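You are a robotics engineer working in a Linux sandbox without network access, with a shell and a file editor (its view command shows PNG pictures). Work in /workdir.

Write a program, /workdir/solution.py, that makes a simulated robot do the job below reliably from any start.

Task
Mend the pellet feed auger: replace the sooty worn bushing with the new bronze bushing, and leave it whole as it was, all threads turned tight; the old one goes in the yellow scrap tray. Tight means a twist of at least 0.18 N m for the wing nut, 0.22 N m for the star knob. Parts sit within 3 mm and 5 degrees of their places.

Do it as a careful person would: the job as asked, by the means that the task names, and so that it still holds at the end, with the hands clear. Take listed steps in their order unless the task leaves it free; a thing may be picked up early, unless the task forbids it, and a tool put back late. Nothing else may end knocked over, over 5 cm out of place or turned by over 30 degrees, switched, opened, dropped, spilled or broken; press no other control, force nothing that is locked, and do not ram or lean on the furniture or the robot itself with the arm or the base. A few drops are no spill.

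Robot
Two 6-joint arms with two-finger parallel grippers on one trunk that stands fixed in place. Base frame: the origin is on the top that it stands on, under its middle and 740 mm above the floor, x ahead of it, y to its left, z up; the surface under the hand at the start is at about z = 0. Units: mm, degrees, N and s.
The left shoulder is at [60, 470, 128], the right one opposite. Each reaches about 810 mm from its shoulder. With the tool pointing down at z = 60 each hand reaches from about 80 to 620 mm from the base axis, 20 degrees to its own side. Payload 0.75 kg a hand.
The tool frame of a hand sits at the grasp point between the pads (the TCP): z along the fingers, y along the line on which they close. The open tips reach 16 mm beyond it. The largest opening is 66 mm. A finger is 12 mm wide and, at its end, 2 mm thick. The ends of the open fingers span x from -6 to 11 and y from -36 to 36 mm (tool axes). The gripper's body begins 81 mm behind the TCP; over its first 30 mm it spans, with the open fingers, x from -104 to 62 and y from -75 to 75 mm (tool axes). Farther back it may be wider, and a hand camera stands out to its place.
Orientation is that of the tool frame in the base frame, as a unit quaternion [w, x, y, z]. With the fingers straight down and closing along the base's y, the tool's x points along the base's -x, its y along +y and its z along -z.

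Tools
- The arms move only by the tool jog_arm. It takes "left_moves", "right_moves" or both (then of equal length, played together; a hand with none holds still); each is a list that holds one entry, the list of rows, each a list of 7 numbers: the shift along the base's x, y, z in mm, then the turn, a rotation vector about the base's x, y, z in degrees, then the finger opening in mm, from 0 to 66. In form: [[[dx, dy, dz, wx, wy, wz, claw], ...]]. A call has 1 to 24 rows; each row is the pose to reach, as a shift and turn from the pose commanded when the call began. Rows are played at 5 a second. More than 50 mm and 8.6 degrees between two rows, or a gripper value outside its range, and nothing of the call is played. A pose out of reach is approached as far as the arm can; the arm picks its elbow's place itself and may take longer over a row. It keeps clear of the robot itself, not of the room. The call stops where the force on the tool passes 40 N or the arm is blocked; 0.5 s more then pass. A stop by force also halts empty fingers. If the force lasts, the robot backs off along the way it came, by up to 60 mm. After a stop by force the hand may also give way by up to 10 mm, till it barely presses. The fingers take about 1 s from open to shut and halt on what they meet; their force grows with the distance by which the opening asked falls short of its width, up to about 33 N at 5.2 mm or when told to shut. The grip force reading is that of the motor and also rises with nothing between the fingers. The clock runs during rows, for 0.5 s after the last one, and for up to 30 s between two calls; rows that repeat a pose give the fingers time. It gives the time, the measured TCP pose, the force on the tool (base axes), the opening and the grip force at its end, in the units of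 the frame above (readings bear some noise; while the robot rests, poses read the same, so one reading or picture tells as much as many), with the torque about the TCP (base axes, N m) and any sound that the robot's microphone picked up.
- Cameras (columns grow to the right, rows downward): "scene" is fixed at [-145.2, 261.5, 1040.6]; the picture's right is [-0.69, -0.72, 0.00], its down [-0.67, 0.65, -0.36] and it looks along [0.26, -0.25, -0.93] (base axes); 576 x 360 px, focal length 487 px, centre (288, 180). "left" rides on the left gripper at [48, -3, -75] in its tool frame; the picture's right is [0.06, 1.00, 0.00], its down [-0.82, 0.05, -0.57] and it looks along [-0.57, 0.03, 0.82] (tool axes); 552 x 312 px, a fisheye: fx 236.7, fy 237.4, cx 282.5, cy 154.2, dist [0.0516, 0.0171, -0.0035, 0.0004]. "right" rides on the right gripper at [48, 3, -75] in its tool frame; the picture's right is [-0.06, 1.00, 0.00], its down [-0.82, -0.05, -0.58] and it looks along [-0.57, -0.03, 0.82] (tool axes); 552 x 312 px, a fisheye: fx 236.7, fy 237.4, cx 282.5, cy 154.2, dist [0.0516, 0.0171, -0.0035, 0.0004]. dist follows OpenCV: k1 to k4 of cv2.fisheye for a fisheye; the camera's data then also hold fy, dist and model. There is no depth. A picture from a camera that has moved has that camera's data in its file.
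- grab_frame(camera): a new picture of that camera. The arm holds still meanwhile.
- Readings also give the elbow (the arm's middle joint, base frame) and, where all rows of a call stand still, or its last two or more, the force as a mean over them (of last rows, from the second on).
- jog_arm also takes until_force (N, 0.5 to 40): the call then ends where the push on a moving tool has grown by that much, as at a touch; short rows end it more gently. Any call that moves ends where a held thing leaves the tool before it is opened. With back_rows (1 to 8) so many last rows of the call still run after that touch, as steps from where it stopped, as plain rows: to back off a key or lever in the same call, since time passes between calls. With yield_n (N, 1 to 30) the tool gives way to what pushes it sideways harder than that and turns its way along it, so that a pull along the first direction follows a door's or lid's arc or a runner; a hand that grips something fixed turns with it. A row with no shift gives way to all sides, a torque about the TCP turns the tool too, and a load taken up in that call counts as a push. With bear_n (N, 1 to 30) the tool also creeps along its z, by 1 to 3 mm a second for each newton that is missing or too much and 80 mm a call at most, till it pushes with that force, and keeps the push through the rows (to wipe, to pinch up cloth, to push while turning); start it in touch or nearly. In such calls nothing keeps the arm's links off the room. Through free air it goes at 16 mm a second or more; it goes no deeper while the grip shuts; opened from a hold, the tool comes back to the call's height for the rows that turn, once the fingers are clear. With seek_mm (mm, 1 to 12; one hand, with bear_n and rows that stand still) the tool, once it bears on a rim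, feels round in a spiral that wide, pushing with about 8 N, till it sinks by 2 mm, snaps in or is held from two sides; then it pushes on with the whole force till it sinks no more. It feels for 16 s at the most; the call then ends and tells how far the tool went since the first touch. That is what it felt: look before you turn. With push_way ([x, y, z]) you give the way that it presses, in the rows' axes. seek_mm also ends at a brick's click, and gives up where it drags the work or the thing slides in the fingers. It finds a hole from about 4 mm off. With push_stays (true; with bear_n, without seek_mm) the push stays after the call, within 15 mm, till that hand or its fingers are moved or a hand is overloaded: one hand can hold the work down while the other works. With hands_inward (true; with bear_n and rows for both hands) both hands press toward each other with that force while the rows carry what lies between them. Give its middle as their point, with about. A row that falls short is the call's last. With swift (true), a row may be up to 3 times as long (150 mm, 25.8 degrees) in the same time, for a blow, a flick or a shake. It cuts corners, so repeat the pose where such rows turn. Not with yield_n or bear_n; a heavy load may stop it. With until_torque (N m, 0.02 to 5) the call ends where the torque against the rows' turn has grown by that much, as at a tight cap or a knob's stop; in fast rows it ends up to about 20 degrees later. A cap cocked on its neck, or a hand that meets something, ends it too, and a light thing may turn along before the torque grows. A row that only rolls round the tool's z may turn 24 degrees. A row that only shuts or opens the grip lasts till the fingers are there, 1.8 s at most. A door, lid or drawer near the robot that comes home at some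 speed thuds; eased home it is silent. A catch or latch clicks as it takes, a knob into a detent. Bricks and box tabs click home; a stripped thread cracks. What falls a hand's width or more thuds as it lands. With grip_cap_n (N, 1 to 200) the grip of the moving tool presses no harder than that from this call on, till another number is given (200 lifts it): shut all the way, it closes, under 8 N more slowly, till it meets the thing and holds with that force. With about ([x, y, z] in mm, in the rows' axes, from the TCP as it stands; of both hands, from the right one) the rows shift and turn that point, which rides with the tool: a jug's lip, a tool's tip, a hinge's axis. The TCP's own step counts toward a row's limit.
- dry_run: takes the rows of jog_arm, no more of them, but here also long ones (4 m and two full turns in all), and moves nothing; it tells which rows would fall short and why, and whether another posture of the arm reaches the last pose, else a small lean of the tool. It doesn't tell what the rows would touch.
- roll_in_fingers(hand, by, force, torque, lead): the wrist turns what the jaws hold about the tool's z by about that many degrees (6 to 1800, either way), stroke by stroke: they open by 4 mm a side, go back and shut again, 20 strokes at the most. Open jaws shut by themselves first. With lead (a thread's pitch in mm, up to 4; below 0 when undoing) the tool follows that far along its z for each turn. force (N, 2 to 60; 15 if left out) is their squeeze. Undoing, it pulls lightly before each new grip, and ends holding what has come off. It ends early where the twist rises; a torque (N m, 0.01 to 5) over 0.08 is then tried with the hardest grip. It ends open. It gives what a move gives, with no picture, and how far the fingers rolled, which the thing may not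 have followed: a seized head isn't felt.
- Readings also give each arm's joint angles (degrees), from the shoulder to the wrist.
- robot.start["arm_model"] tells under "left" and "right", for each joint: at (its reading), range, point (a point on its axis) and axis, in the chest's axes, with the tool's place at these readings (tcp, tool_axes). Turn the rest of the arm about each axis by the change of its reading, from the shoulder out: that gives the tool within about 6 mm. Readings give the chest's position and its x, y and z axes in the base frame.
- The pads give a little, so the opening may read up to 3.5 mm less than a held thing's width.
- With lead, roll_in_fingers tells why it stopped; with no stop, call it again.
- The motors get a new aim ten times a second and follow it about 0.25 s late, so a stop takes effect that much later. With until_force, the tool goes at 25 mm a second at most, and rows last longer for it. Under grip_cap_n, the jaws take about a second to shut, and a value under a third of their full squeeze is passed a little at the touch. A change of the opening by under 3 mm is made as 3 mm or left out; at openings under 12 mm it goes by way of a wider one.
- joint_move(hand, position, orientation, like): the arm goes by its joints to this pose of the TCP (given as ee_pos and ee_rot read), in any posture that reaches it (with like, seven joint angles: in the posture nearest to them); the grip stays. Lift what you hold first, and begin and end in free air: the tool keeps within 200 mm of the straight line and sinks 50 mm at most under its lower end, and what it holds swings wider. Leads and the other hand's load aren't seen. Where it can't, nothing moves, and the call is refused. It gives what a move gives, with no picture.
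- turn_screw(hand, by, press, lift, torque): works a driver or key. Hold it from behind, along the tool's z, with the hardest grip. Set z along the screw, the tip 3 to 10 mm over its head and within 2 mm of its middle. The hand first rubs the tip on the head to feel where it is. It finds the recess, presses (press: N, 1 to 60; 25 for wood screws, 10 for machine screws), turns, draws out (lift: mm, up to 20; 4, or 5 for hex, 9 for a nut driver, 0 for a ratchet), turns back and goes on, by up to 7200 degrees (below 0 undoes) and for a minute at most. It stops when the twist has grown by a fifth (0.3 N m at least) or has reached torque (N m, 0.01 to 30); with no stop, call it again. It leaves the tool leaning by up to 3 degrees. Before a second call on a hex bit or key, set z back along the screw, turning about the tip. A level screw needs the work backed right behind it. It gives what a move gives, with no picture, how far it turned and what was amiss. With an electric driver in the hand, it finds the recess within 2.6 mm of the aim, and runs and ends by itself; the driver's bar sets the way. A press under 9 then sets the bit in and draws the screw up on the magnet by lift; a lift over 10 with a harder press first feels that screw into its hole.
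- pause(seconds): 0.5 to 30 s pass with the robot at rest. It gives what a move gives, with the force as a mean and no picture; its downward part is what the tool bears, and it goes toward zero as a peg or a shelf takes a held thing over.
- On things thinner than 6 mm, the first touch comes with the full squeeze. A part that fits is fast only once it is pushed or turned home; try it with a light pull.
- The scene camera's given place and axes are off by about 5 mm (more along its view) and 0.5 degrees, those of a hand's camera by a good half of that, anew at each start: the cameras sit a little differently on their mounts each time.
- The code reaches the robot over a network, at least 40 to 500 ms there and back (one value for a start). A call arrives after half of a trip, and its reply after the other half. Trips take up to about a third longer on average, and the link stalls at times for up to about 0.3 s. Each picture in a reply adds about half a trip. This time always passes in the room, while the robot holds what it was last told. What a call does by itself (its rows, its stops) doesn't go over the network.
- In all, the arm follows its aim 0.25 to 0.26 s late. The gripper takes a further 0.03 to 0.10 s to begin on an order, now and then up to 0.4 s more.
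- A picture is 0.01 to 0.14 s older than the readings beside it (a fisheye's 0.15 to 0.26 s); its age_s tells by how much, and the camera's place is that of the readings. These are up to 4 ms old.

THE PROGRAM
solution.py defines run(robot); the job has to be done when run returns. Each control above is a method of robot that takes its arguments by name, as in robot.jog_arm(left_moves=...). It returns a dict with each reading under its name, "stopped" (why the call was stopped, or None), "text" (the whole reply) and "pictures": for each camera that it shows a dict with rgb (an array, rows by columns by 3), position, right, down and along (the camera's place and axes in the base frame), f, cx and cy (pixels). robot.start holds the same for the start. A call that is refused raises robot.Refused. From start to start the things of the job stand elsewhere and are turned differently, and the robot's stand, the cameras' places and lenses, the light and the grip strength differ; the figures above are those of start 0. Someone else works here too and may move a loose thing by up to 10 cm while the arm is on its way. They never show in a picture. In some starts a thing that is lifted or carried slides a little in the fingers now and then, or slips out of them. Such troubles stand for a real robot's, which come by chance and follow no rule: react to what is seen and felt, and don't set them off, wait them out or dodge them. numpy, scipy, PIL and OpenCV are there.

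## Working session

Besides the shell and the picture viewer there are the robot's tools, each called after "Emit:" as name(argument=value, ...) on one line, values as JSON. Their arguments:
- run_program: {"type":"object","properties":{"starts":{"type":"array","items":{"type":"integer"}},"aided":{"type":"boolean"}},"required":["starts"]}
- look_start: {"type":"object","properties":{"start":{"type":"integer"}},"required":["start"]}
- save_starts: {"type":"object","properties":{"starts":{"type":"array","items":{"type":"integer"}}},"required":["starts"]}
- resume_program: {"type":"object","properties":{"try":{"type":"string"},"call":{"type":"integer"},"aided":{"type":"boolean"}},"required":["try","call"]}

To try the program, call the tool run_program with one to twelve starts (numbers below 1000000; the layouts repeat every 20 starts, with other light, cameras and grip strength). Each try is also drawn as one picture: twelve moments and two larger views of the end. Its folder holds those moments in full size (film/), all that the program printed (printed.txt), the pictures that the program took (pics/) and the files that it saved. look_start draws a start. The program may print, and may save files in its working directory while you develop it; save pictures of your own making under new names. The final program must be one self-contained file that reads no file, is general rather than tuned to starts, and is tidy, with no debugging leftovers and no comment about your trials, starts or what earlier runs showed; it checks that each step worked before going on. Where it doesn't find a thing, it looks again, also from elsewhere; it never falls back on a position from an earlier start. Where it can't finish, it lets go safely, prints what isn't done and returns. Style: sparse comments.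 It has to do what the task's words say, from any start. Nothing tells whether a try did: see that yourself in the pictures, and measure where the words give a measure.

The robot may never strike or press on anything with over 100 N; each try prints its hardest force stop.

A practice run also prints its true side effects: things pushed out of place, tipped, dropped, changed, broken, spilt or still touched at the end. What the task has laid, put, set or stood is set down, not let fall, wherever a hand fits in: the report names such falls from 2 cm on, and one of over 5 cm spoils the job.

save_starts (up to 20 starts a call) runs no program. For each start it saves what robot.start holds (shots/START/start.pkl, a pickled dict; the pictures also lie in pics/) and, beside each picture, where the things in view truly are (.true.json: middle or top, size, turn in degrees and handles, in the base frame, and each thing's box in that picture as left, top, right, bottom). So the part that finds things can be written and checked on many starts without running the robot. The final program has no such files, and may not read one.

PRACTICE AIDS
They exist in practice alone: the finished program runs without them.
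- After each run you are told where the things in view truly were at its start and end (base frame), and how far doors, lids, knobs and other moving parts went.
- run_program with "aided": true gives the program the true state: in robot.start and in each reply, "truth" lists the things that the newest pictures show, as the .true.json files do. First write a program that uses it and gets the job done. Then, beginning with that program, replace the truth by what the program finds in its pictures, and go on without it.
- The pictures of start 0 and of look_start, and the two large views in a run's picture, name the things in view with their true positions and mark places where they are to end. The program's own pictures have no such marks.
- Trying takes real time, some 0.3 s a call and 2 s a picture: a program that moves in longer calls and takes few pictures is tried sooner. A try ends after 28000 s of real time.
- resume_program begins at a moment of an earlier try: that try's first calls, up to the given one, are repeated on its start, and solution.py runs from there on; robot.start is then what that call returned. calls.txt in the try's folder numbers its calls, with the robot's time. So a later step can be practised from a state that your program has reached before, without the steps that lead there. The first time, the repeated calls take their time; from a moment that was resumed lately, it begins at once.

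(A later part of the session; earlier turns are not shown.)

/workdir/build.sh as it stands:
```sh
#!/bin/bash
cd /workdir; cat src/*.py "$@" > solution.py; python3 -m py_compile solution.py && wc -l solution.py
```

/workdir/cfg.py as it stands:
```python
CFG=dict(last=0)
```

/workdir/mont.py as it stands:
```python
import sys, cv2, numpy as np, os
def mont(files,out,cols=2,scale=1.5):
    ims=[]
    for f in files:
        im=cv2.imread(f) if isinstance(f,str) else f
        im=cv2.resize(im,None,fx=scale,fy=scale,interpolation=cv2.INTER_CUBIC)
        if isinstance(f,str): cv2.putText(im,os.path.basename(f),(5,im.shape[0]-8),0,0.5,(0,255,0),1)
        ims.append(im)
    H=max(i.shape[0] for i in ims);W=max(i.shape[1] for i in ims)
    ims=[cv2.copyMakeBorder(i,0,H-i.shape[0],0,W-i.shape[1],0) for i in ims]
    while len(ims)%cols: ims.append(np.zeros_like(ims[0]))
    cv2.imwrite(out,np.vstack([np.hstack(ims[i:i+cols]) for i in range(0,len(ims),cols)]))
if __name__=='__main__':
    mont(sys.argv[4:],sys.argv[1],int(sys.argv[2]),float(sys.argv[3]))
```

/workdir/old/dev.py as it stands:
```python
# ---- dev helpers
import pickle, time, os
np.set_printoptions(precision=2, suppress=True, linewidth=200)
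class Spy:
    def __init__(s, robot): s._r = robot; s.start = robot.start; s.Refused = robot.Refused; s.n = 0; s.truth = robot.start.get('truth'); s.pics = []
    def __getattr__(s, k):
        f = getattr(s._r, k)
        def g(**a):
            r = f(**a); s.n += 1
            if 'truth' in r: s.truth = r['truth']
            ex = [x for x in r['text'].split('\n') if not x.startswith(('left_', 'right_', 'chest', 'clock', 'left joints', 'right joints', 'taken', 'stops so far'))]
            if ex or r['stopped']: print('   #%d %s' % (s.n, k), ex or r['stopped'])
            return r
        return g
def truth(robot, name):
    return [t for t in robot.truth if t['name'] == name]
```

```bash
cd /workdir && cat src/60_find.py src/65_bench.py
```

```text
def tint(view, name):
    """How much each pixel has the colour of that name, from 0 to 1, whatever the light's cast."""
    light = np.log(view.rgb.astype(np.float32) + 12)
    ratios = light[..., :2] - light[..., 1:]
    u, v = np.moveaxis(ratios - np.median(ratios[(view.lab[..., 0] > 45) & ~view.masked], 0), -1, 0)
    strength = {"red": (u - np.maximum(v, 0) - 0.15) / 0.3, "yellow": (v - 1.5 * u - 0.1) / 0.2,
                "bronze": np.minimum(u + v - 0.2, 2 * v - u) / 0.3}[name]
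    return cv2.GaussianBlur(np.clip(strength, 0, 1), (0, 0), 0.8)


def morph(mask, operation, radius):
    disc = cv2.getStructuringElement(cv2.MORPH_ELLIPSE, (2 * radius + 1,) * 2)
    return cv2.morphologyEx(mask.astype(np.uint8), operation, disc) > 0


def regions(mask, least):
    count, labels, stats, _ = cv2.connectedComponentsWithStats(mask.astype(np.uint8), connectivity=4)
    return [labels == i for i in range(1, count) if stats[i, cv2.CC_STAT_AREA] >= least]


def busy(view, limit):
    """Pixels that are on an edge or dark, as no bare table is."""
    lab = cv2.GaussianBlur(view.lab, (0, 0), 0.9)
    slope = np.hypot(*(np.linalg.norm(cv2.Sobel(lab, cv2.CV_32F, i, 1 - i) / 8, axis=2) for i in (0, 1)))
    return (slope > limit) | (lab[..., 0] < 30)


def tabletop(view):
    """Pixels of the wide plain stretches."""
    marks = sum(regions(busy(view, 1.6), 30), view.masked | (np.linalg.norm(view.lab[..., 1:], axis=2) > 30))
    wide = regions(morph(~marks, cv2.MORPH_ERODE, 3 if view.k is None else 9), 2000 if view.k is None else 800)
    return morph(sum(wide, np.zeros_like(marks)), cv2.MORPH_DILATE, 3 if view.k is None else 9)


class Table:
    """A map of the table: where it is bare, and what stands on it besides the job's things."""

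    CELL, LOW, HIGH = 4.0, np.array([-40.0, -600.0]), np.array([640.0, 600.0])
    TALLEST = 270.0

    def __init__(self):
        self.grid = np.stack(np.meshgrid(*(np.arange(a, b, self.CELL) for a, b in zip(self.LOW, self.HIGH)), [0.0], indexing="ij"), -1)[:, :, 0]
        self.bare = np.zeros(self.grid.shape[:2], bool)
        self.obstacles = self.cells(24) + Z * self.TALLEST

    def index(self, P):
        i = np.clip(np.round((np.asarray(P)[..., :2] - self.LOW) / self.CELL).astype(int), 0, np.subtract(self.bare.shape, 1))
        return i[..., 0], i[..., 1]

    def cells(self, step):
        return self.grid[::int(step / self.CELL), ::int(step / self.CELL)].reshape(-1, 3)

    def slope(self, cells, middle):
        """Points over the cells that rise from the one nearest to the work, as a thing that leans away from it."""
        distance = np.linalg.norm(cells - middle, axis=1)
        return cells + Z * np.minimum(2 * (distance - distance.min()) + 20, self.TALLEST)[:, None]

    def assume_full(self, middle):
        cells = self.cells(16)
        self.obstacles = self.slope(cells[np.linalg.norm(cells - middle, axis=1) > 90], middle)

    def covered(self, points, margin):
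        """The cells under these points, with a margin."""
        mask = np.zeros(self.bare.shape, bool)
        mask[self.index(points)] = True
        return morph(morph(mask, cv2.MORPH_CLOSE, 3), cv2.MORPH_DILATE, round(margin / self.CELL))

    def chart(self, views, middle, known):
        """Maps the table from the views; known are points of the things that count apart."""
        bare = sum(self.top(view, tabletop(view), 0)[0] > 0.5 for view in views) > 0
        near, none = np.linalg.norm(self.grid - middle, axis=2) < 250, np.zeros_like(bare)
        bare = sum((r for r in regions(morph(bare, cv2.MORPH_OPEN, 3), 2500) if (r & near).any()), none)
        rest = ~morph(bare, cv2.MORPH_DILATE, 1) & ~self.covered(np.vstack([known, ROBOT_POINTS]), 24)
        blocked = morph(morph(rest, cv2.MORPH_OPEN, 9), cv2.MORPH_CLOSE, 12)
        self.bare = morph(bare, cv2.MORPH_DILATE, 1) & ~blocked
        self.obstacles = np.vstack([ROBOT_POINTS, *(self.slope(self.grid[::3, ::3][r[::3, ::3]], middle) for r in regions(blocked, 300))])

    def top(self, view, image, z):
        """The image as it lies on the level z, and where the view shows that level."""
        uv = view.pixels(self.grid + Z * z)
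        seen = view.clear(uv)
        return view.sample(uv, image.astype(np.float32)) * seen, seen

    def stamp(self, cue, seen, half, count, yaws=range(0, 180, 6)):
        """The best places, as (score, pose), of a rectangle that holds the cue while its surround does not."""
        def mean(part):
            return np.divide(*(cv2.filter2D(a.astype(np.float32), -1, part / part.sum()) + b for a, b in ((cue, 0), (seen, 0.15))))

        n = int(norm(half) / self.CELL) + 6
        cells = np.stack(np.mgrid[-n:n + 1, -n:n + 1], -1) * self.CELL
        outs = [(np.abs(cells @ rot(Z * yaw)[:2, :2]) - half).max(-1) for yaw in yaws]
        scores = [mean(out < 0) - 1.5 * mean((out > 5) & (out < 22)) for out in outs]
        best, turn, found = np.max(scores, 0), np.argmax(scores, 0), []
        for _ in range(count):
            i = np.unravel_index(best.argmax(), best.shape)
            found.append((best[i], upright(self.grid[i], yaws[turn[i]])))
            best[np.linalg.norm(self.grid - self.grid[i], axis=2) < max(40, 0.7 * max(half))] = -1
        return [place for place in found if place[0] > 0.12]

    def spot(self, view, colour, z, half, shape):
        """Places of a big coloured thing whose edges the view bears out, as (score, pose), the best first."""
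        found = []
        for score, guess in self.stamp(*self.top(view, tint(view, colour), z), half, 3):
            T, share = fit_part(view, shape, guess, np.diag(np.square([8, 8, 3, 0.7, 0.7, 6])), (7, 5, 4, 3, 3, 2, 2, 2), step=4)
            found.append((score * share, upright(T[:3, 3] * (1, 1, 0), yaw_of(T))))
        return sorted(found, key=lambda place: -place[0])

    def blobs(self, views, points, colour, half):
        """Places of small things that the views show on the table, apart from the things that the points stand for."""
        relief = np.zeros(self.bare.shape, np.float32)
        np.maximum.at(relief, self.index(points), points[:, 2])
        relief = cv2.dilate(cv2.morphologyEx(relief, cv2.MORPH_CLOSE, np.ones((5, 5), np.uint8)), np.ones((3, 3), np.uint8))
        cue, weight = 0, 0
        for view in views:
            marks = tint(view, colour) if colour else morph(busy(view, 3.5), cv2.MORPH_CLOSE, 2)
            top, seen = self.top(view, marks, 10)
            eye = view.pose[:3, 3]
            for z in (3, *range(10, int(min(self.TALLEST, eye[2])), 10)):
                seen &= relief[self.index(self.grid + (eye - self.grid) * max(z - 10, 0) / (eye[2] - 10))] < z
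            cue, weight = cue + top * seen, weight + seen
        yaws = range(0, 180, 6) if half[0] > 2 * half[1] else (0,)
        return [T for _, T in self.stamp(cue / np.maximum(weight, 1), weight > 0, half, 4, yaws)]

    def room(self, taken):
        """A function that gives how far a place is from all that is not bare table."""
        used = np.zeros(self.bare.shape, np.uint8)
        used[self.index(taken)] = 1
        free = self.bare & (cv2.morphologyEx(used, cv2.MORPH_CLOSE, np.ones((5, 5), np.uint8)) == 0)
        distance = cv2.distanceTransform(np.pad(free, 1).astype(np.uint8), cv2.DIST_L2, 5)[1:-1, 1:-1] * self.CELL
        return lambda p: distance[self.index(p)]


class Bench:
    """What is known of the things on the table, and the moving about and looking that keeps it true."""

    HOVER = 35.0

    def __init__(self, robot):
        self.robot, self.cal, self.table = robot, Calibration(), Table()
        self.arms = [Arm(robot, name, self.cal) for name in ("left", "right")]
        self.old = Part("worn bushing", BUSHING, (0, 0, 82), (SHAFT_TOP, SHOULDER, 94))
        self.new = Part("new bushing", BUSHING, (0, 0, 82), (SHAFT_TOP, SHOULDER, 94), "bronze", pinned=False)
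        self.plate = Part("retainer plate", PLATE, (0, 0, 106), (SHAFT_TOP, SHOULDER, STUD_TOP), "red")
        self.nuts = [Part(f"{which} wing nut", NUT, (STUD * i, 0, 116), (STUD_TOP,)) for which, i in (("first", 1), ("second", -1))]
        self.gear = Part("drive gear", GEAR, (0, 0, SHOULDER), (SHAFT_TOP,))
        self.knob = Part("star knob", KNOB, (0, 0, 150), (SHAFT_TOP,))
        self.parts = [self.old, self.new, self.plate, *self.nuts, self.gear, self.knob]
        self.tray, self.scene_shift = None, np.zeros(3)

    @property
    def arm(self):
        """The arm that works on the auger."""
        return self.arms[0]

    def where(self, part):
        return self.cal.auger() @ part.pose if part.pinned else part.pose

    def holder(self, part):
        return next((arm for arm in self.arms if arm.load is part), None)

    def lying(self, without=None):
        """The parts that are in no hand and whose place is known."""
        return [p for p in self.parts if p is not without and p.pose is not None]

    def things(self, without=None):
        """Points on the auger, the tray and the parts."""
        points = [carry(self.cal.auger(), HOUSING_POINTS), *(carry(self.where(p), p.kind.points) for p in self.lying(without))]
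        return np.vstack(points + ([] if self.tray is None else [carry(self.tray, TRAY_POINTS)]))

    def planner(self, arm, without=None):
        return Planner(arm, np.vstack([self.things(without), self.table.obstacles]))

    def hiders(self, arm, without=None):
        """What may hide edges, as (solids, pose)."""
        solids = [(p.kind.bulk, self.where(p)) for p in self.lying(without)]
        return solids + ([(arm.load.kind.bulk, arm.tool @ arm.grasp)] if arm.load else [])

    def check_load(self, arm):
        if arm.load and arm.opening < 2:
            part, arm.load = arm.load, None
            part.lose(arm.tool @ arm.grasp)
            raise Trouble(f"the {part.name} slipped out of the fingers")

    def go(self, arm, goal, claw=66.0):
        """Takes the hand through free air to a true pose, or to joint angles; a hand that holds something stays shut."""
        claw = None if arm.load else claw
        for _ in range(2):
            q = goal if np.ndim(goal) == 1 else arm.reach(goal, spare=0.4)
            if q is None:
                raise Trouble("a pose is out of reach")
            if arm.adrift:
                arm.resync()
            for stop in self.planner(arm).route(q, max(arm.opening, claw or 0)):
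                reply = arm.travel(stop, claw)
                self.check_load(arm)
                if reply["stopped"]:
                    break
            if np.abs(arm.q - q).max() < 2.5:
                return
        raise Trouble("the arm is held up on its way")

    def home(self, arm):
        if np.abs(arm.q - Arm.HOME).max() > 3:
            self.go(arm, Arm.HOME)

    def use(self, arm):
        """Clears the other arm away, and calibrates this one before its first work."""
        self.home(self.arms[arm is self.arm])
        if not arm.calibrated and not self.calibrate(arm):
            raise Trouble(f"the {arm.name} hand cannot make out the auger")

    def glance(self, arm, target, distance, floor, turn=0.0):
        """Takes the hand, no lower than floor, to where its camera looks down on the target; tells whether it can."""
        planner, best, out = self.planner(arm), (np.inf, None), target - arm.shoulder
        for lean in (20, 5, 35, -10, -25, -40):
            for aside in (0, 25, -25, 55, -55, 90, -90):
                hand = hand_pose((0, 0, 0), np.degrees(np.arctan2(out[1], out[0])) + arm.side * (turn + aside), lean)
                hand[:3, 3] = target - carry(hand, arm.lens[:3, 3] + rot(-Y * 18) @ Z * distance)
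                hand[2, 3] = max(hand[2, 3], floor)
                cost = abs(lean - 15) / 25 + abs(aside) / 60
                if cost < best[0]:
                    best = min(best, (cost + planner.cost(hand, 66.0, 0), hand), key=lambda option: option[0])
        if best[1] is not None:
            self.go(arm, best[1])
        return best[1] is not None

    def see_auger(self, arm, wide=False):
        view, to_auger = arm.look(), inv(self.cal.auger())
        plated = self.plate.pinned and self.plate.pose[2, 3] < self.plate.seat[2, 3] + 3
        shape = HOUSING + [SEATED_PLATE] * int(plated)
        others = [(solids, to_auger @ T) for solids, T in self.hiders(arm, self.plate if plated else None)]
        if wide and arm.opening > 60:
            arm.fit_fingers(view)
        view.fits = arm.fit_auger(view, shape, others, wide)
        if wide and plated and not view.fits:
            for _, T in self.table.spot(view, *AUGER_MARK)[:1]:
                T = rolled(T, 180 * (T[:3, 0] @ self.cal.auger()[:3, 0] < 0))
                view.fits = arm.fit_auger(view, shape, others, wide, inv(T) @ view.pose)
        return view

    def calibrate(self, arm):
        """Looks at the auger from several sides; tells whether it is there."""
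        good = 0
        for n, turn in enumerate((60, 0, -60, 120, 20, -100, 80)):
            if self.glance(arm, self.cal.auger()[:3, 3] + Z * 100, *((215, 225) if good else (250, 255)), turn):
                good += self.see_auger(arm, wide=True).fits
            if good >= 4 or (n >= 2 and not good):
                break
        arm.calibrated = good >= 2
        return arm.calibrated

    def scene(self):
        for arm in self.arms:
            self.home(arm)
        view = View(self.robot.grab_frame(camera="scene")["pictures"]["scene"])
        view.pose = pose(p=self.scene_shift) @ view.read
        return view

    def overview(self, arm):
        """Pictures of the table from high above."""
        self.home(self.arms[arm is self.arm])
        return [self.see_auger(arm) if arm.calibrated else arm.look()
                for x, y in ((230, -140), (180, 60), (330, 60), (180, 300), (330, 420))
                if self.glance(arm, np.array([x, y * arm.side, 0.0]), 420, 305)]

    def sweeps(self, near, views=None):
        """Ever wider looks for something, each a list of views."""
        if views:
            yield views
        arm = next((arm for arm in self.arms if arm.load), self.arm)
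        if near is not None:
            self.use(arm)
            for turn in (0, 80):
                yield [arm.look()] if self.glance(arm, near * (1, 1, 0), 330, 200, turn) else []
        yield [self.scene(), *self.overview(arm)]
        self.use(self.arms[arm is self.arm])
        yield self.overview(self.arms[arm is self.arm])

    def find_auger(self, views):
        """Tries the likeliest places of the auger until a hand's camera bears one out."""
        found = [(score, T, view) for view in views for score, T in self.table.spot(view, *AUGER_MARK)]
        for _, T, view in sorted(found, key=lambda place: -place[0])[:2]:
            self.cal.suppose(T)
            self.table.assume_full(T[:3, 3])
            self.arms.sort(key=lambda arm: norm(arm.shoulder - T[:3, 3]))
            self.home(self.arms[1])
            if self.calibrate(self.arm):
                self.scene_shift = (self.cal.auger()[:3, 3] - T[:3, 3]) * (view.k is None)
                return True
        self.table = Table()
        return False

    def find_tray(self, views=None):
        for views in self.sweeps(None if views else self.tray[:3, 3], views):
            found = [(score + 0.1 * (view.k is not None), T) for view in views
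                     for score, T in self.table.spot(view, *TRAY_MARK) if score > 0.25]
            if found:
                self.tray = max(found, key=lambda place: place[0])[1]
                return
        raise Trouble("the yellow tray is not to be found")

    def survey(self):
        scene = self.scene()
        if not self.find_auger([scene]) and not any(self.find_auger(self.overview(arm)) for arm in list(self.arms)):
            raise Trouble("the auger is not to be found")
        scene.pose = pose(p=self.scene_shift) @ scene.read
        views = [scene, *self.overview(self.arm)]
        self.find_tray(views)
        self.table.chart(views, self.cal.auger()[:3, 3], self.things())
        self.search(self.new, views)

    def match(self, view, part, guesses, spread, camera=None, others=()):
        """Fits the part's edges from each guess; gives the best pose and its share of edges met."""
        reaches = (12, 9, 7, 5, 4, 3, 2, 2) if max(spread[:3]) > 2 else (7, 5, 4, 3, 2, 2)
        fits = [fit_part(view, part.kind.edges, guess, np.diag(np.square(spread)), reaches, others, camera) for guess in guesses]
        return max(fits, key=lambda fit: fit[1])

    def see_part(self, arm, part, guesses=None, view=None):
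        """Corrects the part's pose from a close look; tells whether it is there."""
        view = view or (self.see_auger(arm) if part.pinned else arm.look())
        turns = {NUT: range(-75, 91, 15), KNOB: range(-24, 25, 12), GEAR: (-5, 0, 5)}.get(part.kind, (0,))
        guesses = [rolled(T, turn) for T in guesses or [self.where(part)] for turn in (turns if tilt_of(T) < 45 else (0,))]
        spread = [0.7, 0.7, 2, 0.3, 0.3, 6] if part.pinned else [3, 3, 1.5, 0.3, 0.3, 6]
        T, share = self.match(view, part, guesses, spread, others=[(HOUSING, self.cal.auger()), *self.hiders(arm, part)])
        if share < 0.55:
            return False
        if part.pinned:
            local = inv(self.cal.auger()) @ T
            part.pose = upright((*part.seat[:2, 3], local[2, 3]), yaw_of(local))
        else:
            rest = part.kind.rests[round(tilt_of(T) / 90)]
            part.pose = pose(rot(Z * yaw_of(T @ inv(rest))) @ rest[:3, :3], T[:3, 3])
        return True

    def see_load(self, arm, view=None):
        """Finds how the part sits in the fingers, also where it has slid or swung in them."""
        view, part = view or arm.look(), arm.load
        self.check_load(arm)
        spread = [1.5, 0.3, 1.5, 0.7, 2, 5 if part.kind is NUT else 2]
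        guesses = [rolled(arm.grasp, turn) for turn in ((0, -22, 22) if part.kind is NUT else (0,))]
        T, share = self.match(view, part, guesses, spread, arm.mount())
        if share < 0.7:
            pads = pose(p=Z * PADS)
            guesses = [pads @ pose(rot(Y * tip), (x, 0, z)) @ inv(pads) @ guess for guess in guesses
                       for x in (-4, 0, 4) for z in (0, 4) for tip in (-9, 0, 9)]
            T, share = max((T, share + 0.1), self.match(view, part, guesses, spread, arm.mount()), key=lambda fit: fit[1])
        if share > 0.6:
            arm.grasp = T
        return view

    def blobs(self, part, views):
        points = np.vstack([self.things(part), self.table.obstacles])
        return self.table.blobs(views, points, part.colour, part.kind.high[:2] if part.kind is PLATE else [part.kind.high[0]] * 2)

    def inspect(self, part, blob):
        """Looks closely at something on the table; tells whether it is the part."""
        for arm, distance in ((arm, distance) for arm in self.arms for distance in (150, 210) if not arm.load):
            if norm(blob[:3, 3] - arm.shoulder) > 760:
                continue
            self.use(arm)
            if self.glance(arm, blob[:3, 3] + Z * 10, distance, 80):
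                view = arm.look()
                near = [T for T in self.blobs(part, [view]) if norm(T[:3, 3] - blob[:3, 3]) < 40]
                guesses = [rolled(T, yaw) @ rest for T in near[:1] for i, rest in enumerate(part.kind.rests)
                           for yaw in (range(0, 360, 15) if i == 1 else (0,))]
                return bool(guesses) and self.see_part(arm, part, guesses, view)
        return False

    def on_pin(self, part):
        """Looks whether a part that was let go over its pin has come to rest on it."""
        seat = self.cal.auger() @ part.seat
        if part.last_seen is None or norm((part.last_seen - seat[:3, 3])[:2]) > 15:
            return False
        self.use(self.arm)
        if not self.glance(self.arm, seat[:3, 3] + Z * 20, 160, SHAFT_TOP + 55, 45):
            return False
        part.pinned, part.pose = True, part.seat
        heights = (part.kind.travel,) if part.kind.pitch else (0, *(gate - seat[2, 3] for gate in part.gates[1:]))
        if not self.see_part(self.arm, part, [raised(seat, height) for height in heights]):
            part.pinned, part.pose = False, None
        return part.pinned

    def search(self, part, views=None):
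        """Finds a part whose place is not known."""
        if part.pose is not None or self.holder(part) or self.on_pin(part):
            return
        for views in self.sweeps(part.last_seen, views):
            if views and any(self.inspect(part, blob) for blob in self.blobs(part, views)[:3]):
                return
        raise Trouble(f"the {part.name} is not to be found")
```

```bash
cd /workdir && cat src/70_job.py src/80_run.py
```

```text
def next_try(misses):
    """The likeliest offset of the pin, given the offsets at which the part caught on it."""
    grid = np.mgrid[-6:6.1:0.4, -6:6.1:0.4].reshape(2, -1).T
    chance = (1 + (grid ** 2).sum(1) / 6) ** -2.5
    for miss in misses:
        chance *= 1 - 0.9 / (1 + (np.linalg.norm(grid - miss, axis=1) / 1.1) ** 6)
    return grid[cv2.GaussianBlur(chance.reshape(31, 31), (0, 0), 1.5).argmax()]


class Job(Bench):
    """The steps of the repair. Each goes on from however the things then are, so it can be tried again."""

    TIGHT = 0.55  # read at the wrist, whose own friction is in it

    def steps(self):
        stack = [self.plate, *self.nuts, self.gear, self.knob]
        return [("find the auger, the tray and the new bushing", self.survey, ()),
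                *((f"take off the {part.name}", self.take_off, (part,)) for part in stack[::-1]),
                ("put the worn bushing in the tray", self.scrap, ()),
                *((f"fit the {part.name}", self.fit, (part,)) for part in (self.new, *stack)),
                ("clear the hands", self.withdraw, ())]

    def spots(self, part, rest=0, near=None):
        """Free places on the table, as (cost, pose, rise), the best first."""
        room = self.table.room(self.things(part))
        near = self.cal.auger()[:3, 3] + (30, 190 * self.arm.side, 0) if near is None else near
        half = part.kind.high[1] if part.kind is PLATE else part.kind.high[0]
        places = []
        for p in self.table.cells(20):
            if room(p) > half + 25 and norm(p - near) < 450:
                for yaw in range(0, 360, 30):
                    T = upright(p, yaw)
                    free = min(map(room, carry(T, [(-50, 0, 0), (0, 0, 0), (50, 0, 0)]))) if part.kind is PLATE else room(p)
                    if free > half + 25:
                        places.append((norm(p - near) / 120 + max(0, half + 50 - free) / 12, T @ part.kind.rests[rest], self.HOVER))
        return sorted(places, key=lambda place: place[0])[:2000]

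    def seats(self, part):
        seat, rise = self.cal.auger() @ part.seat, part.gates[0] + 12 - part.seat[2, 3]
        turns = (0, 180) if part.kind is PLATE else range(0, 360, 15)
        return [(3 * (part.kind in (GEAR, PLATE) and turn > 0), rolled(seat, turn), max(self.HOVER, rise)) for turn in turns]

    def in_tray(self):
        places = [(norm((x, y)) / 60, self.tray @ upright((x, y, TRAY_FLOOR), yaw), self.HOVER + 10)
                  for x in (-30, -15, 0, 15, 30) for y in (-15, 0, 15) for yaw in range(0, 360, 15)]
        return sorted(places, key=lambda place: place[0])

    def rise(self, part):
        """How far a part must rise to be clear of its pin or of the things around it."""
        return max(self.HOVER, part.gates[0] + 10 - part.pose[2, 3]) if part.pinned else self.HOVER

    def hold(self, arm, part, places):
        return self.planner(arm, part).hold(part.kind, self.where(part), self.rise(part), places)

    def close_on(self, arm, part):
        """Shuts the fingers on the part; tells whether they have it."""
        arm.grip(0)
        return abs(arm.opening - part.kind.width) < 5

    def pick(self, arm, part, places):
        """Grips the part so that it can go to one of the places, and lifts it clear."""
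        self.use(arm)
        kind = part.kind
        for _ in range(3):
            source, hold, rise = self.where(part), self.hold(arm, part, places), self.rise(part)
            if hold is None:
                raise Trouble(f"no way to grip the {part.name}")
            self.go(arm, raised(source @ hold, rise), kind.open)
            if rise > self.HOVER + 5:
                arm.move(raised(source @ hold, self.HOVER))
            if not self.see_part(arm, part) and not part.pinned:
                part.lose(source)
                raise Trouble(f"the {part.name} is not where it was")
            moved = gap(self.where(part), source)
            if kind.period == 15 and not part.rest():
                hold = rolled(np.eye(4), -moved[5]) @ hold
            elif abs(moved[5]) > 12:
                continue
            break
        goal = self.where(part) @ hold
        if norm(moved[:2]) > 2.5:
            arm.move(raised(goal, self.HOVER - 8))
        arm.approach(goal)
        if not self.close_on(arm, part):
            if not part.pinned:
                part.lose(source)
            raise Trouble(f"the fingers missed the {part.name}")
        self.lift(arm, part)

    def lift(self, arm, part):
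        grasp, rise = inv(arm.tool) @ self.where(part), self.rise(part)
        grasp[1, 3] = -(grasp[:3, 2] * part.kind.pinch)[1]
        arm.load, arm.grasp = part, grasp
        part.pose, part.pinned = None, False
        arm.move(raised(arm.tool, rise), 8)
        self.check_load(arm)
        self.see_load(arm)

    def set_down(self, arm, places, check=None):
        """Stands the held part on the best of the places; check may object on seeing the view from just above it."""
        part = arm.load
        _, place = self.planner(arm).placing(part.kind, arm.grasp, places)
        if place is None:
            raise Trouble(f"no place for the {part.name}")
        self.go(arm, raised(place @ inv(arm.grasp), places[0][2]))
        view = self.see_load(arm)
        if check:
            check(view)
        goal = place @ inv(arm.grasp)
        arm.move(raised(goal, 7), 8)
        for depth in (2, 4.5, 7, 9.5):
            self.check_load(arm)
            if arm.adrift:
                break
            arm.move(raised(goal, -depth), 3)
            if arm.tool[2, 3] - goal[2, 3] + depth > 1.5:
                break
        self.check_load(arm)
        off = gap(arm.tool @ arm.grasp, place)
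        if off[2] > 8:
            self.table.bare &= np.linalg.norm(self.table.grid - place[:3, 3], axis=2) > 40
            raise Trouble(f"something is in the way of the {part.name}")
        arm.load, part.pose = None, nudge(place, off * (1, 1, 0, 0, 0, 1))
        self.let_go(arm)
        if not self.see_part(arm, part):
            part.lose(place)
            raise Trouble(f"the {part.name} does not stand where it was put")

    def let_go(self, arm):
        arm.grip(min(66, arm.opening + 14))
        arm.move(raised(arm.tool, self.HOVER), 10)

    def relay(self, part, places, arms):
        """An arm and spots to which it can take the part as it lies, so that one of the arms gets it to the places."""
        spots = self.spots(part, part.rest(), np.array([230.0, 0, 0]))
        for second in arms:
            planner, tried, good = self.planner(second, part), [], []
            for _, T, rise in spots:
                if len(good) < 4 and len(tried) < 25 and all(norm(T[:3, 3] - p) > 45 for p in tried):
                    tried.append(T[:3, 3])
                    here = [spot for spot in spots if norm(spot[1][:3, 3] - T[:3, 3]) < 2.5 * part.kind.pinch * part.rest() + 1]
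                    if part.kind.period == 15 and not part.rest():
                        good += [here] * (planner.hold(part.kind, T, rise, places) is not None)
                    else:
                        here = [spot for spot in here[:12] if planner.hold(part.kind, spot[1], rise, places) is not None]
                        good += [here] * bool(here)
            good = sum(good, [])
            for first in self.arms:
                if self.hold(first, part, good) is not None:
                    return first, good
        raise Trouble(f"no hand can bring the {part.name} to its place")

    def fetch(self, part, places, arms):
        """Gets the part into one of these arms' hands so that it can go to one of the places; rights it on the way."""
        arm = self.holder(part)
        if arm in arms and self.planner(arm).placing(part.kind, arm.grasp, places)[1] is not None:
            return arm
        if arm:
            self.put_aside(arm)
        self.search(part)
        if part.pinned and part.kind.pitch:
            self.unscrew(self.arm, part, places)
            return self.arm
        for _ in range(6):
            rest = part.rest()
            goals, hands = (self.spots(part, rest - 1, part.pose[:3, 3]), self.arms) if rest else (places, arms)
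            arm = next((arm for arm in hands if self.hold(arm, part, goals) is not None), None)
            if arm is None:
                arm, goals = self.relay(part, goals, hands)
            self.pick(arm, part, goals)
            if goals is places:
                return arm
            self.set_down(arm, goals)
        raise Trouble(f"the {part.name} cannot be set upright")

    def put_aside(self, arm):
        """Sets the held part down in whichever way it can rest."""
        part = arm.load
        near = None if arm is self.arm else arm.tool[:3, 3] * (1, 1, 0)
        for rest in range(len(part.kind.rests)):
            spots = self.spots(part, rest, near)
            if self.planner(arm).placing(part.kind, arm.grasp, spots)[1] is not None:
                break
        self.set_down(arm, spots)

    def regrip(self, arm, part, end, start, stop):
        """Opens, rolls from start to stop (degrees from the pose end) and shuts again."""
        n = max(1, int(np.ceil(abs(stop - start) / 23)))
        goals = [raised(rolled(end, start + (stop - start) * t), hump(lean_of(end), t)) for t in np.arange(n + 1) / n]
        arm.follow(goals, STROKE_OPEN, learn=0.4)
        arm.settle(goals[-1], 1.5, 1.2, tries=2)
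        if not self.close_on(arm, part):
            raise Trouble(f"the fingers lost the {part.name}")

    def stroke(self, arm, end, start, stop, rise, step, aside=np.eye(4), **options):
        """Rolls the shut hand, which is aside of the pose end, from start to stop while it rises; gives how far it got."""
        n, before = max(1, int(np.ceil(abs(stop - start) / step))), arm.q[5]
        goals = [raised(rolled(end, start + (stop - start) * t), rise * t) @ aside for t in np.arange(1, n + 1) / n]
        reply = arm.follow(goals, eager=0, **options)
        return abs(arm.q[5] - before), reply["stopped"]

    def comes_off(self, arm):
        """Pulls lightly at the gripped part."""
        before = arm.tool
        for pull in (5, 8):
            arm.move(raised(before, pull), 3)
            if arm.tool[2, 3] - before[2, 3] > pull / 2 + 1:
                return True
            if arm.tool[2, 3] - before[2, 3] < 1.2:
                break
        arm.move(before, 4, eager=0)
        return False

    def unscrew(self, arm, part, places):
        """Undoes a nut or knob and lifts it off."""
        self.use(arm)
        kind, height = part.kind, max(0, part.pose[2, 3] - part.seat[2, 3])
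        hold = self.planner(arm, part).hold(kind, self.cal.auger() @ part.seat, self.HOVER, places, strokes=True)
        if hold is None:
            raise Trouble(f"no way to turn the {part.name}")

        def end():
            return raised(self.cal.auger() @ part.seat @ hold, min(height, kind.travel))

        def first_roll():
            return 183 - (183 - yaw_of(hold) + yaw_of(part.pose)) % kind.period

        self.go(arm, raised(rolled(end(), first_roll()), self.HOVER), kind.open)
        if not self.see_part(arm, part) and not self.see_part(arm, part):
            part.lose(end())
            raise Trouble(f"the {part.name} is not to be seen")
        if abs(part.pose[2, 3] - part.seat[2, 3] - height) > 2.5:
            height = max(0, part.pose[2, 3] - part.seat[2, 3])
        start = first_roll()
        goal = raised(rolled(end(), start), lean_of(hold) / 10 * abs(np.sin(np.radians(start))))
        self.go(arm, raised(goal, self.HOVER - 5), kind.open)
        arm.approach(goal)
        if not self.close_on(arm, part):
            raise Trouble(f"the fingers missed the {part.name}")
        for _ in range(24):
            gain = kind.pitch * start / 360
            _, stopped = self.stroke(arm, end(), start, 0, min(gain, max(0, kind.travel - height)), 20)
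            height += gain
            part.pose = upright(part.seat[:3, 3] + Z * min(height, kind.travel), yaw_of(hold))
            if height > kind.travel - 0.8 * kind.pitch and self.comes_off(arm):
                part.pose = rolled(inv(self.cal.auger()) @ arm.tool @ inv(hold), yaw_of(hold))
                return self.lift(arm, part)
            if stopped:
                raise Trouble(f"the {part.name} does not turn")
            start = 180
            self.regrip(arm, part, end(), 0, start)
        raise Trouble(f"the {part.name} does not come off")

    def insert(self, arm, part):
        """Lowers the held part onto its pin, trying again nearby where it catches; gives the hand's pose there."""
        kind = part.kind
        _, seat = self.planner(arm).placing(kind, arm.grasp, self.seats(part))
        if seat is None:
            raise Trouble(f"no way to bring the {part.name} to its seat")
        yaw, bottom = yaw_of(inv(self.cal.auger()) @ seat), part.seat[2, 3] + kind.travel

        def hand(z, offset=(0, 0), twist=0.0):
            return self.cal.auger() @ upright((*(part.seat[:2, 3] + offset), z), yaw + twist) @ inv(arm.grasp)

        def foot():
            self.check_load(arm)
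            return (inv(self.cal.auger()) @ arm.tool @ arm.grasp)[:3, 3] - (*part.seat[:2, 3], 0)

        self.go(arm, hand(part.gates[0] + 12))
        self.see_load(arm, self.see_auger(arm))
        offset = np.zeros(2)
        for gate in part.gates:
            misses = []
            for twist in (0, 1.2, -1.2, 2.4, -2.4) * 2:
                twist *= kind is PLATE and gate == STUD_TOP
                arm.move(hand(gate + 4, offset, twist), 5)
                arm.settle(hand(gate + 4, offset, twist), 0.5, 2.0, tries=int(gate == part.gates[0]) + 1)
                self.check_load(arm)
                arm.move(hand(gate - 5.5, offset, twist), 2.5)
                if foot()[2] < gate - 2.8:
                    offset = foot()[:2]
                    break
                misses.append(foot()[:2])
                arm.move(raised(arm.tool, 5), 5)
                before = arm.grasp
                if len(misses) % 2 == 0:
                    self.see_load(arm)
                if norm(gap(arm.grasp, before)[:3]) > 1.2:
                    misses = []
                offset = next_try(misses)
            else:
                raise Trouble(f"the {part.name} does not go on")
        arm.move(hand(bottom - 2, offset, twist), 3)
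        if foot()[2] > bottom + 3:
            raise Trouble(f"the {part.name} does not go down")
        arm.load, part.pinned, part.pose = None, True, upright((*part.seat[:2, 3], bottom), yaw)
        return hand(bottom, offset, twist)

    def screw_on(self, arm, part, top):
        """Turns a nut or knob from the thread's start until it is tight."""
        kind, turned, start = part.kind, 0.0, 0.0
        turns = kind.travel / kind.pitch
        aside = pose(p=Z * PADS - carry(arm.grasp, Z * (kind.pinch + lean_of(top) / 15)))
        for _ in range(20):
            end = raised(top @ inv(aside), -min(kind.travel, kind.pitch * turned / 360) - 0.5)
            if turned:
                self.regrip(arm, part, end, start, 0)
            start, stopped = self.stroke(arm, end, 0, 180, -kind.pitch / 2, 8 if turned > (turns - 1.2) * 360 else 20,
                                         np.eye(4) if turned else aside, until_torque=0.15)
            for _ in range(12 if stopped else 0):
                if start > 178 or arm.twist >= self.TIGHT:
                    break
                before = arm.q[5]
                arm.send([np.r_[0, 0, 0, arm.tool[:3, 2] * 6]])
                start += abs(arm.q[5] - before)
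            turned += start
            part.pose = upright(part.seat[:3, 3] + Z * max(0, kind.travel - kind.pitch * turned / 360), yaw_of(part.pose) - start)
            if arm.twist >= self.TIGHT:
                break
        if arm.twist < self.TIGHT or turned < (turns - 1.5) * 360:
            raise Trouble(f"the {part.name} does not run down its thread")

    def take_off(self, part):
        self.search(part)
        if part.pinned:
            (self.unscrew if part.kind.pitch else self.pick)(self.arm, part, self.spots(part))
        if self.arm.load:
            self.put_aside(self.arm)

    def check_tray(self, view):
        T, share = fit_part(view, TRAY, self.tray, np.diag(np.square([5, 5, 2, 0.5, 0.5, 3])), (16, 12, 9, 7, 5, 4, 3, 2, 2), step=4)
        around = self.tray @ upright((0, 0, TRAY_FLOOR))
        uv = view.pixels(carry(around, np.mgrid[-48:49:8, -32:33:8, :1].reshape(3, -1).T))
        if view.sample(uv[view.clear(uv)], tint(view, "yellow")).mean() < 0.5:
            self.find_tray()
            raise Trouble("the tray is not where it was")

    def scrap(self):
        self.search(self.old)
        if self.old.pose is None or (np.abs(inv(self.tray) @ self.where(self.old))[:3, 3] > (58, 43, 35)).any():
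            self.set_down(self.fetch(self.old, self.in_tray(), self.arms), self.in_tray(), self.check_tray)

    def fit(self, part):
        arm = self.fetch(part, self.seats(part), [self.arm])
        top = self.insert(arm, part)
        if part.kind.pitch:
            self.screw_on(arm, part, top)
        self.let_go(arm)
        if self.see_part(arm, part) and part.pose[2, 3] > part.seat[2, 3] + 3:
            raise Trouble(f"the {part.name} stands above its seat")
        self.back_off()

    def back_off(self):
        """Lets go of what is fast, and takes each hand straight up out of the work."""
        for arm in self.arms:
            if not arm.load and arm.claw < 1:
                arm.grip(min(66, arm.opening + 14))
            planner = self.planner(arm)
            for _ in range(6):
                up = arm.reach(raised(arm.tool, 20), spare=0.4)
                if up is None or planner.room_at(arm.q, arm.opening) > 10:
                    break
                arm.move(raised(arm.tool, 20), 10)
                self.check_load(arm)

    def withdraw(self):
        for arm in self.arms:
            if arm.load:
                self.put_aside(arm)
            self.home(arm)

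    def attempt(self, step, arguments=(), tries=8):
        """Runs a step, and again after each mishap; gives the last mishap if it never gets through."""
        trouble = None
        for _ in range(tries):
            try:
                if trouble:
                    self.back_off()
                step(*arguments)
                return None
            except (Trouble, self.robot.Refused) as mishap:
                trouble = mishap
                print(f"Mishap: {mishap}.")
        return trouble


def run(robot):
    job = Job(robot)
    steps = job.steps()
    for i, (_, step, arguments) in enumerate(steps):
        trouble = job.attempt(step, arguments)
        if trouble:
            job.attempt(job.back_off, tries=2)
            job.attempt(job.withdraw, tries=3)
            print(f"Giving up, as {trouble}. Not done:", "; ".join(what for what, _, _ in steps[i:]) + ".")
            return
    print("The auger is mended and the worn bushing is in the tray.")
```

```bash
cd /workdir && echo "CFG=dict(loud=False)" > cfg.py && ./build.sh dev.py && cat lib.py | head -80
```

```text
1750 solution.py
import glob,pickle,json,sys
exec(''.join(open(f).read() for f in sorted(glob.glob('/workdir/src/*.py'))))
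from mont import mont
np.set_printoptions(precision=2, suppress=True, linewidth=200)
def logview(e):
    v=View.__new__(View);v.rgb=e['rgb'];v.height,v.width=v.rgb.shape[:2];v.f=e['f'];v.c=e['c'];v.k=e['k'];v.pose=v.read=e['pose'];v.tool=e['tool'];v.opening=e['op']
    v.lab=cv2.GaussianBlur(cv2.cvtColor(v.rgb.astype(np.float32)/255,cv2.COLOR_RGB2LAB),(0,0),0.6);v.mask_fingers(inv(v.tool)@v.pose,v.opening);return v
def load(run): return pickle.load(open(glob.glob(f'/workdir/runs/{run}*/log.pkl')[0],'rb'))
def ortho(v,T,half,px=400):
    g=(np.arange(px)+.5)/px*2*half-half;P=np.stack([*np.meshgrid(g,-g),np.zeros((px,px))],-1)
    return v.sample(v.pixels(carry(T,P)),v.rgb)[:,:,::-1].copy()
def plot(series,w=600,h=220,title=''):
    im=np.full((h,w,3),255,np.uint8);xs=np.concatenate([s[0] for s in series]);ys=np.concatenate([s[1] for s in series])
    x0,x1,y0,y1=xs.min(),xs.max()+1e-9,ys.min(),ys.max()+1e-9
    f=lambda x,y:(int(45+(x-x0)/(x1-x0)*(w-55)),int(h-18-(y-y0)/(y1-y0)*(h-28)))
    for y in np.linspace(y0,y1,5): cv2.line(im,f(x0,y),f(x1,y),(220,220,220));cv2.putText(im,'%.2f'%y,(0,f(x0,y)[1]+4),0,.38,(0,0,0))
    for x in np.linspace(x0,x1,5): cv2.line(im,f(x,y0),f(x,y1),(220,220,220));cv2.putText(im,'%.1f'%x,(f(x,y0)[0]-18,h-4),0,.38,(0,0,0))
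    for s,c in zip(series,[(200,0,0),(0,0,255),(0,160,0),(160,0,160),(0,160,160)]):
        p=[f(x,y) for x,y in zip(s[0],s[1])]
        for a in p: cv2.circle(im,a,2,c,-1)
        if len(s)>2: cv2.polylines(im,[np.array(p)],False,c)
    cv2.putText(im,title,(50,20),0,.5,(0,0,0));return im
def scenes():
    out=[]
    for f in sorted(glob.glob('/workdir/runs/*/scene.pkl')):
        pic,th,qs,start=pickle.load(open(f,'rb'));out.append((f.split('/')[-2].split('start')[1],pic,th,qs,start))
    return out
def allscenes():
    out=[(n,View(p),th) for n,p,th,qs,st in scenes()]
    for n in range(20):
        st=pickle.load(open(f'/workdir/shots/{n}/start.pkl','rb'));th={}
        for f in glob.glob(f'/workdir/shots/{n}/pics/*.true.json'):
            j=json.load(open(f))
            for t in (j if isinstance(j,list) else j.get('things',j)): th[t['name']]=t
        out.append((str(n),View(st['pictures']['scene']),th))
    return out
def anyview(e):
    if e['tool'] is not None: return logview(e)
    v=View.__new__(View);v.rgb=e['rgb'];v.height,v.width=v.rgb.shape[:2];v.f=e['f'];v.c=e['c'];v.k=e['k'];v.pose=v.read=e['pose']
    v.lab=cv2.GaussianBlur(cv2.cvtColor(v.rgb.astype(np.float32)/255,cv2.COLOR_RGB2LAB),(0,0),0.6);v.masked=np.zeros((v.height,v.width),bool);return v
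```

Emit:
run_program(starts=[40], aided=true)

```text
start 40: the program ran to its end; ended at 342 s after 176 calls; force stops 0; side effects: auger nut is still touched; picture: runs/023_start40/film.png
truly, at the start (base frame, mm): new bronze bushing middle [176.0, 203.0, 12.0], turned 128.0 degrees; retainer plate middle [135.0, 60.0, 111.0], turned -90.0 degrees; drive gear middle [135.0, 60.0, 143.0], turned -90.0 degrees; wing nut middle [135.0, 115.0, 126.0], turned -90.0 degrees; wing nut middle [135.0, 5.0, 126.0], turned -90.0 degrees; star knob middle [135.0, 60.0, 164.0], turned -90.0 degrees; yellow scrap tray inside top [130.0, -230.0, 4.0], turned -90.0 degrees; leaflet middle [380.0, 165.0, 133.0], turned -102.0 degrees; yellow scrap tray middle [130.0, -230.0, 13.0], turned -90.0 degrees
truly, at the end (base frame, mm): new bronze bushing middle [176.0, 203.0, 12.0], turned 128.0 degrees; retainer plate middle [135.0, 60.0, 111.0], turned -90.0 degrees; drive gear middle [75.0, 261.0, 7.0], turned -120.0 degrees; wing nut middle [135.0, 115.0, 126.0], turned -90.0 degrees; wing nut middle [136.0, 2.0, 177.0], turned -22.0 degrees; star knob middle [157.0, 302.0, 15.0], turned -1.0 degrees; yellow scrap tray inside top [130.0, -230.0, 4.0], turned -90.0 degrees; yellow scrap tray middle [130.0, -230.0, 13.0], turned -90.0 degrees; leaflet middle [380.0, 165.0, 133.0], turned -102.0 degrees
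175 333s MISHAP 3 no clear way for the arm
175 333s MISHAP 3 no clear way for the arm
175 333s MISHAP 3 no clear way for the arm
175 333s MISHAP 3 no clear way for the arm
175 333s MISHAP 3 no clear way for the arm
175 333s MISHAP 3 no clear way for the arm
175 333s MISHAP 3 no clear way for the arm
175 333s MISHAP 3 no clear way for the arm
175 333s FAILED 3 take off the second wing nut Trouble('gave up')
real 180 s, cpu 28 s
```

```bash
cd /workdir && grep -v '    mv' runs/023_start40/trace.txt | cut -c1-230 | head -90; grep '    mv' runs/023_start40/trace.txt | tail -14 | cut -c1-200
```

```text
0 0s STEP 0 find the auger, the tray and the new bushing
9 15s   pic 1 auger True 0.97 353 corr [ 3.4 -1.7 -1.7 -0.1 -1.2  1. ] at [166.3  57.5 261.1] y-19 t19
12 18s   pic 2 auger True 0.95 323 corr [-0.1 -0.3 -0.2 -0.   0.   0.3] at [165.   54.7 224.7] y-23 t20
17 27s   pic 3 auger True 0.96 488 corr [-0.2 -0.9  0.2  0.1  0.3  1. ] at [175.1  86.4 225.3] y-138 t10
22 35s   pic 4 auger True 0.97 345 corr [-0.2  0.3 -0.1 -0.  -0.1 -0.2] at [157.7  80.5 228.7] y41 t20
22 35s auger True [140.5  61.2  90.2] [ 0.   0.1 -0.  -0.8 -0.9  1.6] [ 4.8 -3.6  0. ]
25 41s   pic 5 auger True 0.99 86 corr [-0.  -0.1  0.1 -0.1  0.   0.1] at [195.7  -6.  304.3] y-74 t10
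28 45s   pic 6 auger True 0.93 504 corr [-0.1 -0.   0.1  0.   0.  -0.1] at [167.3 116.2 329.7] y-74 t5
31 48s   pic 7 auger True 0.80 397 corr [ 0.1 -0.1  0.2 -0.   0.  -0. ] at [258.5 177.1 305.7] y-57 t10
34 53s   pic 8 auger True 0.98 174 corr [-0.  -0.1  0.  -0.   0.  -0. ] at [149.8 347.7 329.4] y-55 t5
37 57s   pic 9 auger True 0.79 373 corr [ 0.  -0.   0.3 -0.   0.   0. ] at [279.6 432.2 331. ] y-10 t4
37 57s   tray [ 137.  -233.1   -0. ] y93 t0
37 57s   blobs new bushing [0, 5, 6, 7, 8, 9] [184. 200.] [ 172. -288.] [ 104. -288.] [ 172. -200.]
41 69s   blobs new bushing [10] [180. 200.]
41 69s   pic 10 part new bushing [180.2 203.6   0.2] y0 t0 moved [ -18.8    3.6  -16.8  127.3   -0.1 -127.2] n 26 share 0.97 [([176.0, 203.0, 12.0], 128.0, 0)]
41 69s STEP 1 take off the star knob
46 78s   pic 11 auger True 0.89 277 corr [ 0.3 -0.  -0.3  0.   0.  -0. ] at [144.5  62.4 218.1] y-150 t12
46 78s   pic 11 part star knob [140.8  61.2 150. ] y90 t0 moved [ 0.3  0.2 -0.  -0.1  0.1  0.1] n 5 share 0.90 [([135.0, 60.0, 164.0], -90.0, 0)]
49 83s   shut star knob 30.00
52 90s   shut star knob 29.30
55 97s   shut star knob 29.30
58 104s   shut star knob 29.30
61 111s   shut star knob 29.30
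64 118s   shut star knob 29.30
67 124s   shut star knob 29.30
70 131s   shut star knob 29.30
73 138s   shut star knob 29.30
76 145s   shut star knob 29.30
79 152s   shut star knob 29.30
82 158s   shut star knob 29.30
87 167s   shut star knob 29.30
92 174s   pic 12 held star knob [-4.1 -0.1 30.6] y-1 t13 moved [ 0.3 -0.1 -2.2 -0.2 -1.2 -1.3] n 1 share 0.64 [([137.0, 59.0, 215.0], 62.0, 10)]
92 174s   pic 12 held star knob [-2.   0.1 32.4] y-1 t3 moved [ 9.6  0.1  0.5 -0.1 18.1 -0.9] n 18 share 0.97 [([137.0, 59.0, 215.0], 62.0, 10)]
96 182s   pic 13 held star knob [-2.3  0.2 32.5] y-1 t3 moved [-0.2  0.1  0.1 -0.4  0.  -0.4] n 1 share 1.00 [([155.0, 303.0, 49.0], 0.0, 3)]
102 191s   pic 14 part star knob [160.6 302.   -0.2] y-61 t0 moved [-0.   1.4 -0.2 -0.  -0.  -0.5] n 5 share 1.00 [([157.0, 302.0, 15.0], -1.0, 0)]
102 191s STEP 2 take off the drive gear
107 200s   pic 15 auger True 0.94 281 corr [-0.2  0.3 -0.4  0.  -0.   0. ] at [141.4  62.9 190.4] y45 t12
107 200s   pic 15 part drive gear [140.8  61.2 134.6] y90 t0 moved [ 0.4  0.2 -1.4 -0.   0.  -0. ] n 3 share 1.00 [([135.0, 60.0, 143.0], -90.0, 0)]
109 204s   shut drive gear 51.30
112 208s   pic 16 held drive gear [-1.7  0.1 16.6] y-44 t12 moved [-0.2  0.1 -0.3  0.3  0.4  0.5] n 1 share 0.99 [([135.0, 61.0, 183.0], -90.0, 0)]
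116 214s   pic 17 held drive gear [-2.   0.1 16.7] y-44 t12 moved [-0.3  0.   0.1 -0.1 -0.3  0. ] n 1 share 0.98 [([76.0, 263.0, 42.0], -120.0, 1)]
122 223s   pic 18 part drive gear [ 79.2 261.5  -1.2] y60 t0 moved [ 0.3  0.3 -1.2 -0.  -0.  -0.1] n 3 share 0.99 [([75.0, 261.0, 7.0], -120.0, 0)]
122 223s STEP 3 take off the second wing nut
127 234s   pic 19 auger True 0.99 195 corr [ 0.1 -0.1 -0.2 -0.  -0.  -0. ] at [144.6   6.5 171.4] y-90 t18
127 234s   pic 19 part second wing nut [140.7   6.1 116.3] y90 t0 moved [  0.1   0.2   0.3  -0.   -0.  -15.2] n 12 share 0.88 [([135.0, 115.0, 126.0], -90.0, 0), ([135.0, 5.0, 126.0], -90.0, 0)]
132 241s   shut second wing nut 13.70
135 247s   shut second wing nut 12.50
138 253s   shut second wing nut 12.20
141 260s   shut second wing nut 12.20
144 267s   shut second wing nut 12.20
147 274s   shut second wing nut 12.20
150 281s   shut second wing nut 12.20
153 288s   shut second wing nut 12.20
156 295s   shut second wing nut 12.20
159 302s   shut second wing nut 12.20
162 309s   shut second wing nut 12.20
165 316s   shut second wing nut 12.20
170 325s   shut second wing nut 12.20
175 333s   pic 20 held second wing nut [-3.  -0.1 20.4] y20 t18 moved [-0.3 -0.1  0.1 -7.   0.1 19.8] n 3 share 0.85 [([135.0, 115.0, 126.0], -90.0, 0), ([136.0, 2.0, 174.0], -22.0, 3)]
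175 333s MISHAP 3 no clear way for the arm
175 333s MISHAP 3 no clear way for the arm
175 333s MISHAP 3 no clear way for the arm
175 333s MISHAP 3 no clear way for the arm
175 333s MISHAP 3 no clear way for the arm
175 333s MISHAP 3 no clear way for the arm
175 333s MISHAP 3 no clear way for the arm
175 333s MISHAP 3 no clear way for the arm
175 333s FAILED 3 take off the second wing nut Trouble('gave up')
Traceback (most recent call last):
  File "solution.py", line 1741, in run
    if job.attempt(traced, arguments, CFG.get('tries', 8)): raise Trouble('gave up')
                                                            ^^^^^^^^^^^^^^^^^^^^^^^^
<run_path>.Trouble: gave up
155 293s     mv [144.6   5.3 139.6] y-180 t18 err [ 0.3 -0.6 -0.2 -0.1  0.   0.2] op 44.80 F [ 1.7 -2.6  4.5] tw -0.02
157 298s     mv [143.8   5.5 141.9] y-0 t18 err [-0.5 -0.4  1.5 -0.3  0.1 -0.6] op 12.20 F [ 1.7 -2.6  1.7] tw -0.07
158 300s     mv [144.3   6.6 141. ] y-180 t18 err [-0.   0.7  0.7 -0.1 -0.1 -0.1] op 44.80 F [ 1.2 -2.7  3.8] tw -0.02
160 305s     mv [144.    5.5 143.2] y-0 t18 err [-0.3 -0.4  2.4 -0.4  0.  -0.5] op 12.20 F [-2.1  5.6 -0.5] tw -0.04
161 308s     mv [144.2   5.4 141.5] y-180 t18 err [-0.1 -0.5  0.6  0.1  0.  -0.2] op 44.80 F [-0.2  1.   1.3] tw 0.00
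163 312s     mv [143.9   5.3 142.3] y-0 t18 err [-0.4 -0.6  1.  -0.3  0.  -0.6] op 12.20 F [ 1.5 -1.6  0.2] tw -0.04
164 314s     mv [145.5   5.8 141.9] y-180 t18 err [ 1.2 -0.1  0.6  0.  -0.1  0.1] op 44.80 F [ 1.  -2.6  3.8] tw 0.03
166 319s     mv [143.7   5.6 142.8] y-1 t18 err [-0.6 -0.3  1.  -0.5  0.  -0.9] op 12.20 F [ 1.4 -5.8  0.1] tw -0.04
167 320s     mv [143.7   5.6 142.9] y-1 t18 err [ 0.  -0.  -4.9  0.1 -0.1  0.2] op 12.20 F [ -2.2   3.5 -18.2] tw 0.00
168 321s     mv [143.6   5.6 142.9] y-1 t18 err [-0.1 -0.   0.1  0.1 -0.2  0.2] op 12.20 F [  3.9 -10.1   3.1] tw 0.05
169 324s     mv [144.2   5.8 141.1] y180 t18 err [-0.1 -0.1 -0.8  0.2  0.2 -0.2] op 44.80 F [0.1 0.2 3.2] tw -0.02
171 328s     mv [144.    5.1 143.3] y-0 t18 err [-0.3 -0.8  1.  -0.4  0.  -0.4] op 12.20 F [ 2.  -3.2  2. ] tw -0.01
172 329s     mv [143.9   4.3 148.2] y-0 t18 err [-0.1 -0.8 -0.1 -0.  -0.1  0. ] op 12.20 F [ 0.2 -1.1 -6. ] tw -0.04
173 331s     mv [144.8   3.3 183.7] y0 t18 err [ 1.  -0.9  0.4 -0.2 -0.1  0.4] op 12.20 F [ 0.2 -0.7 -5.8] tw 0.01
```

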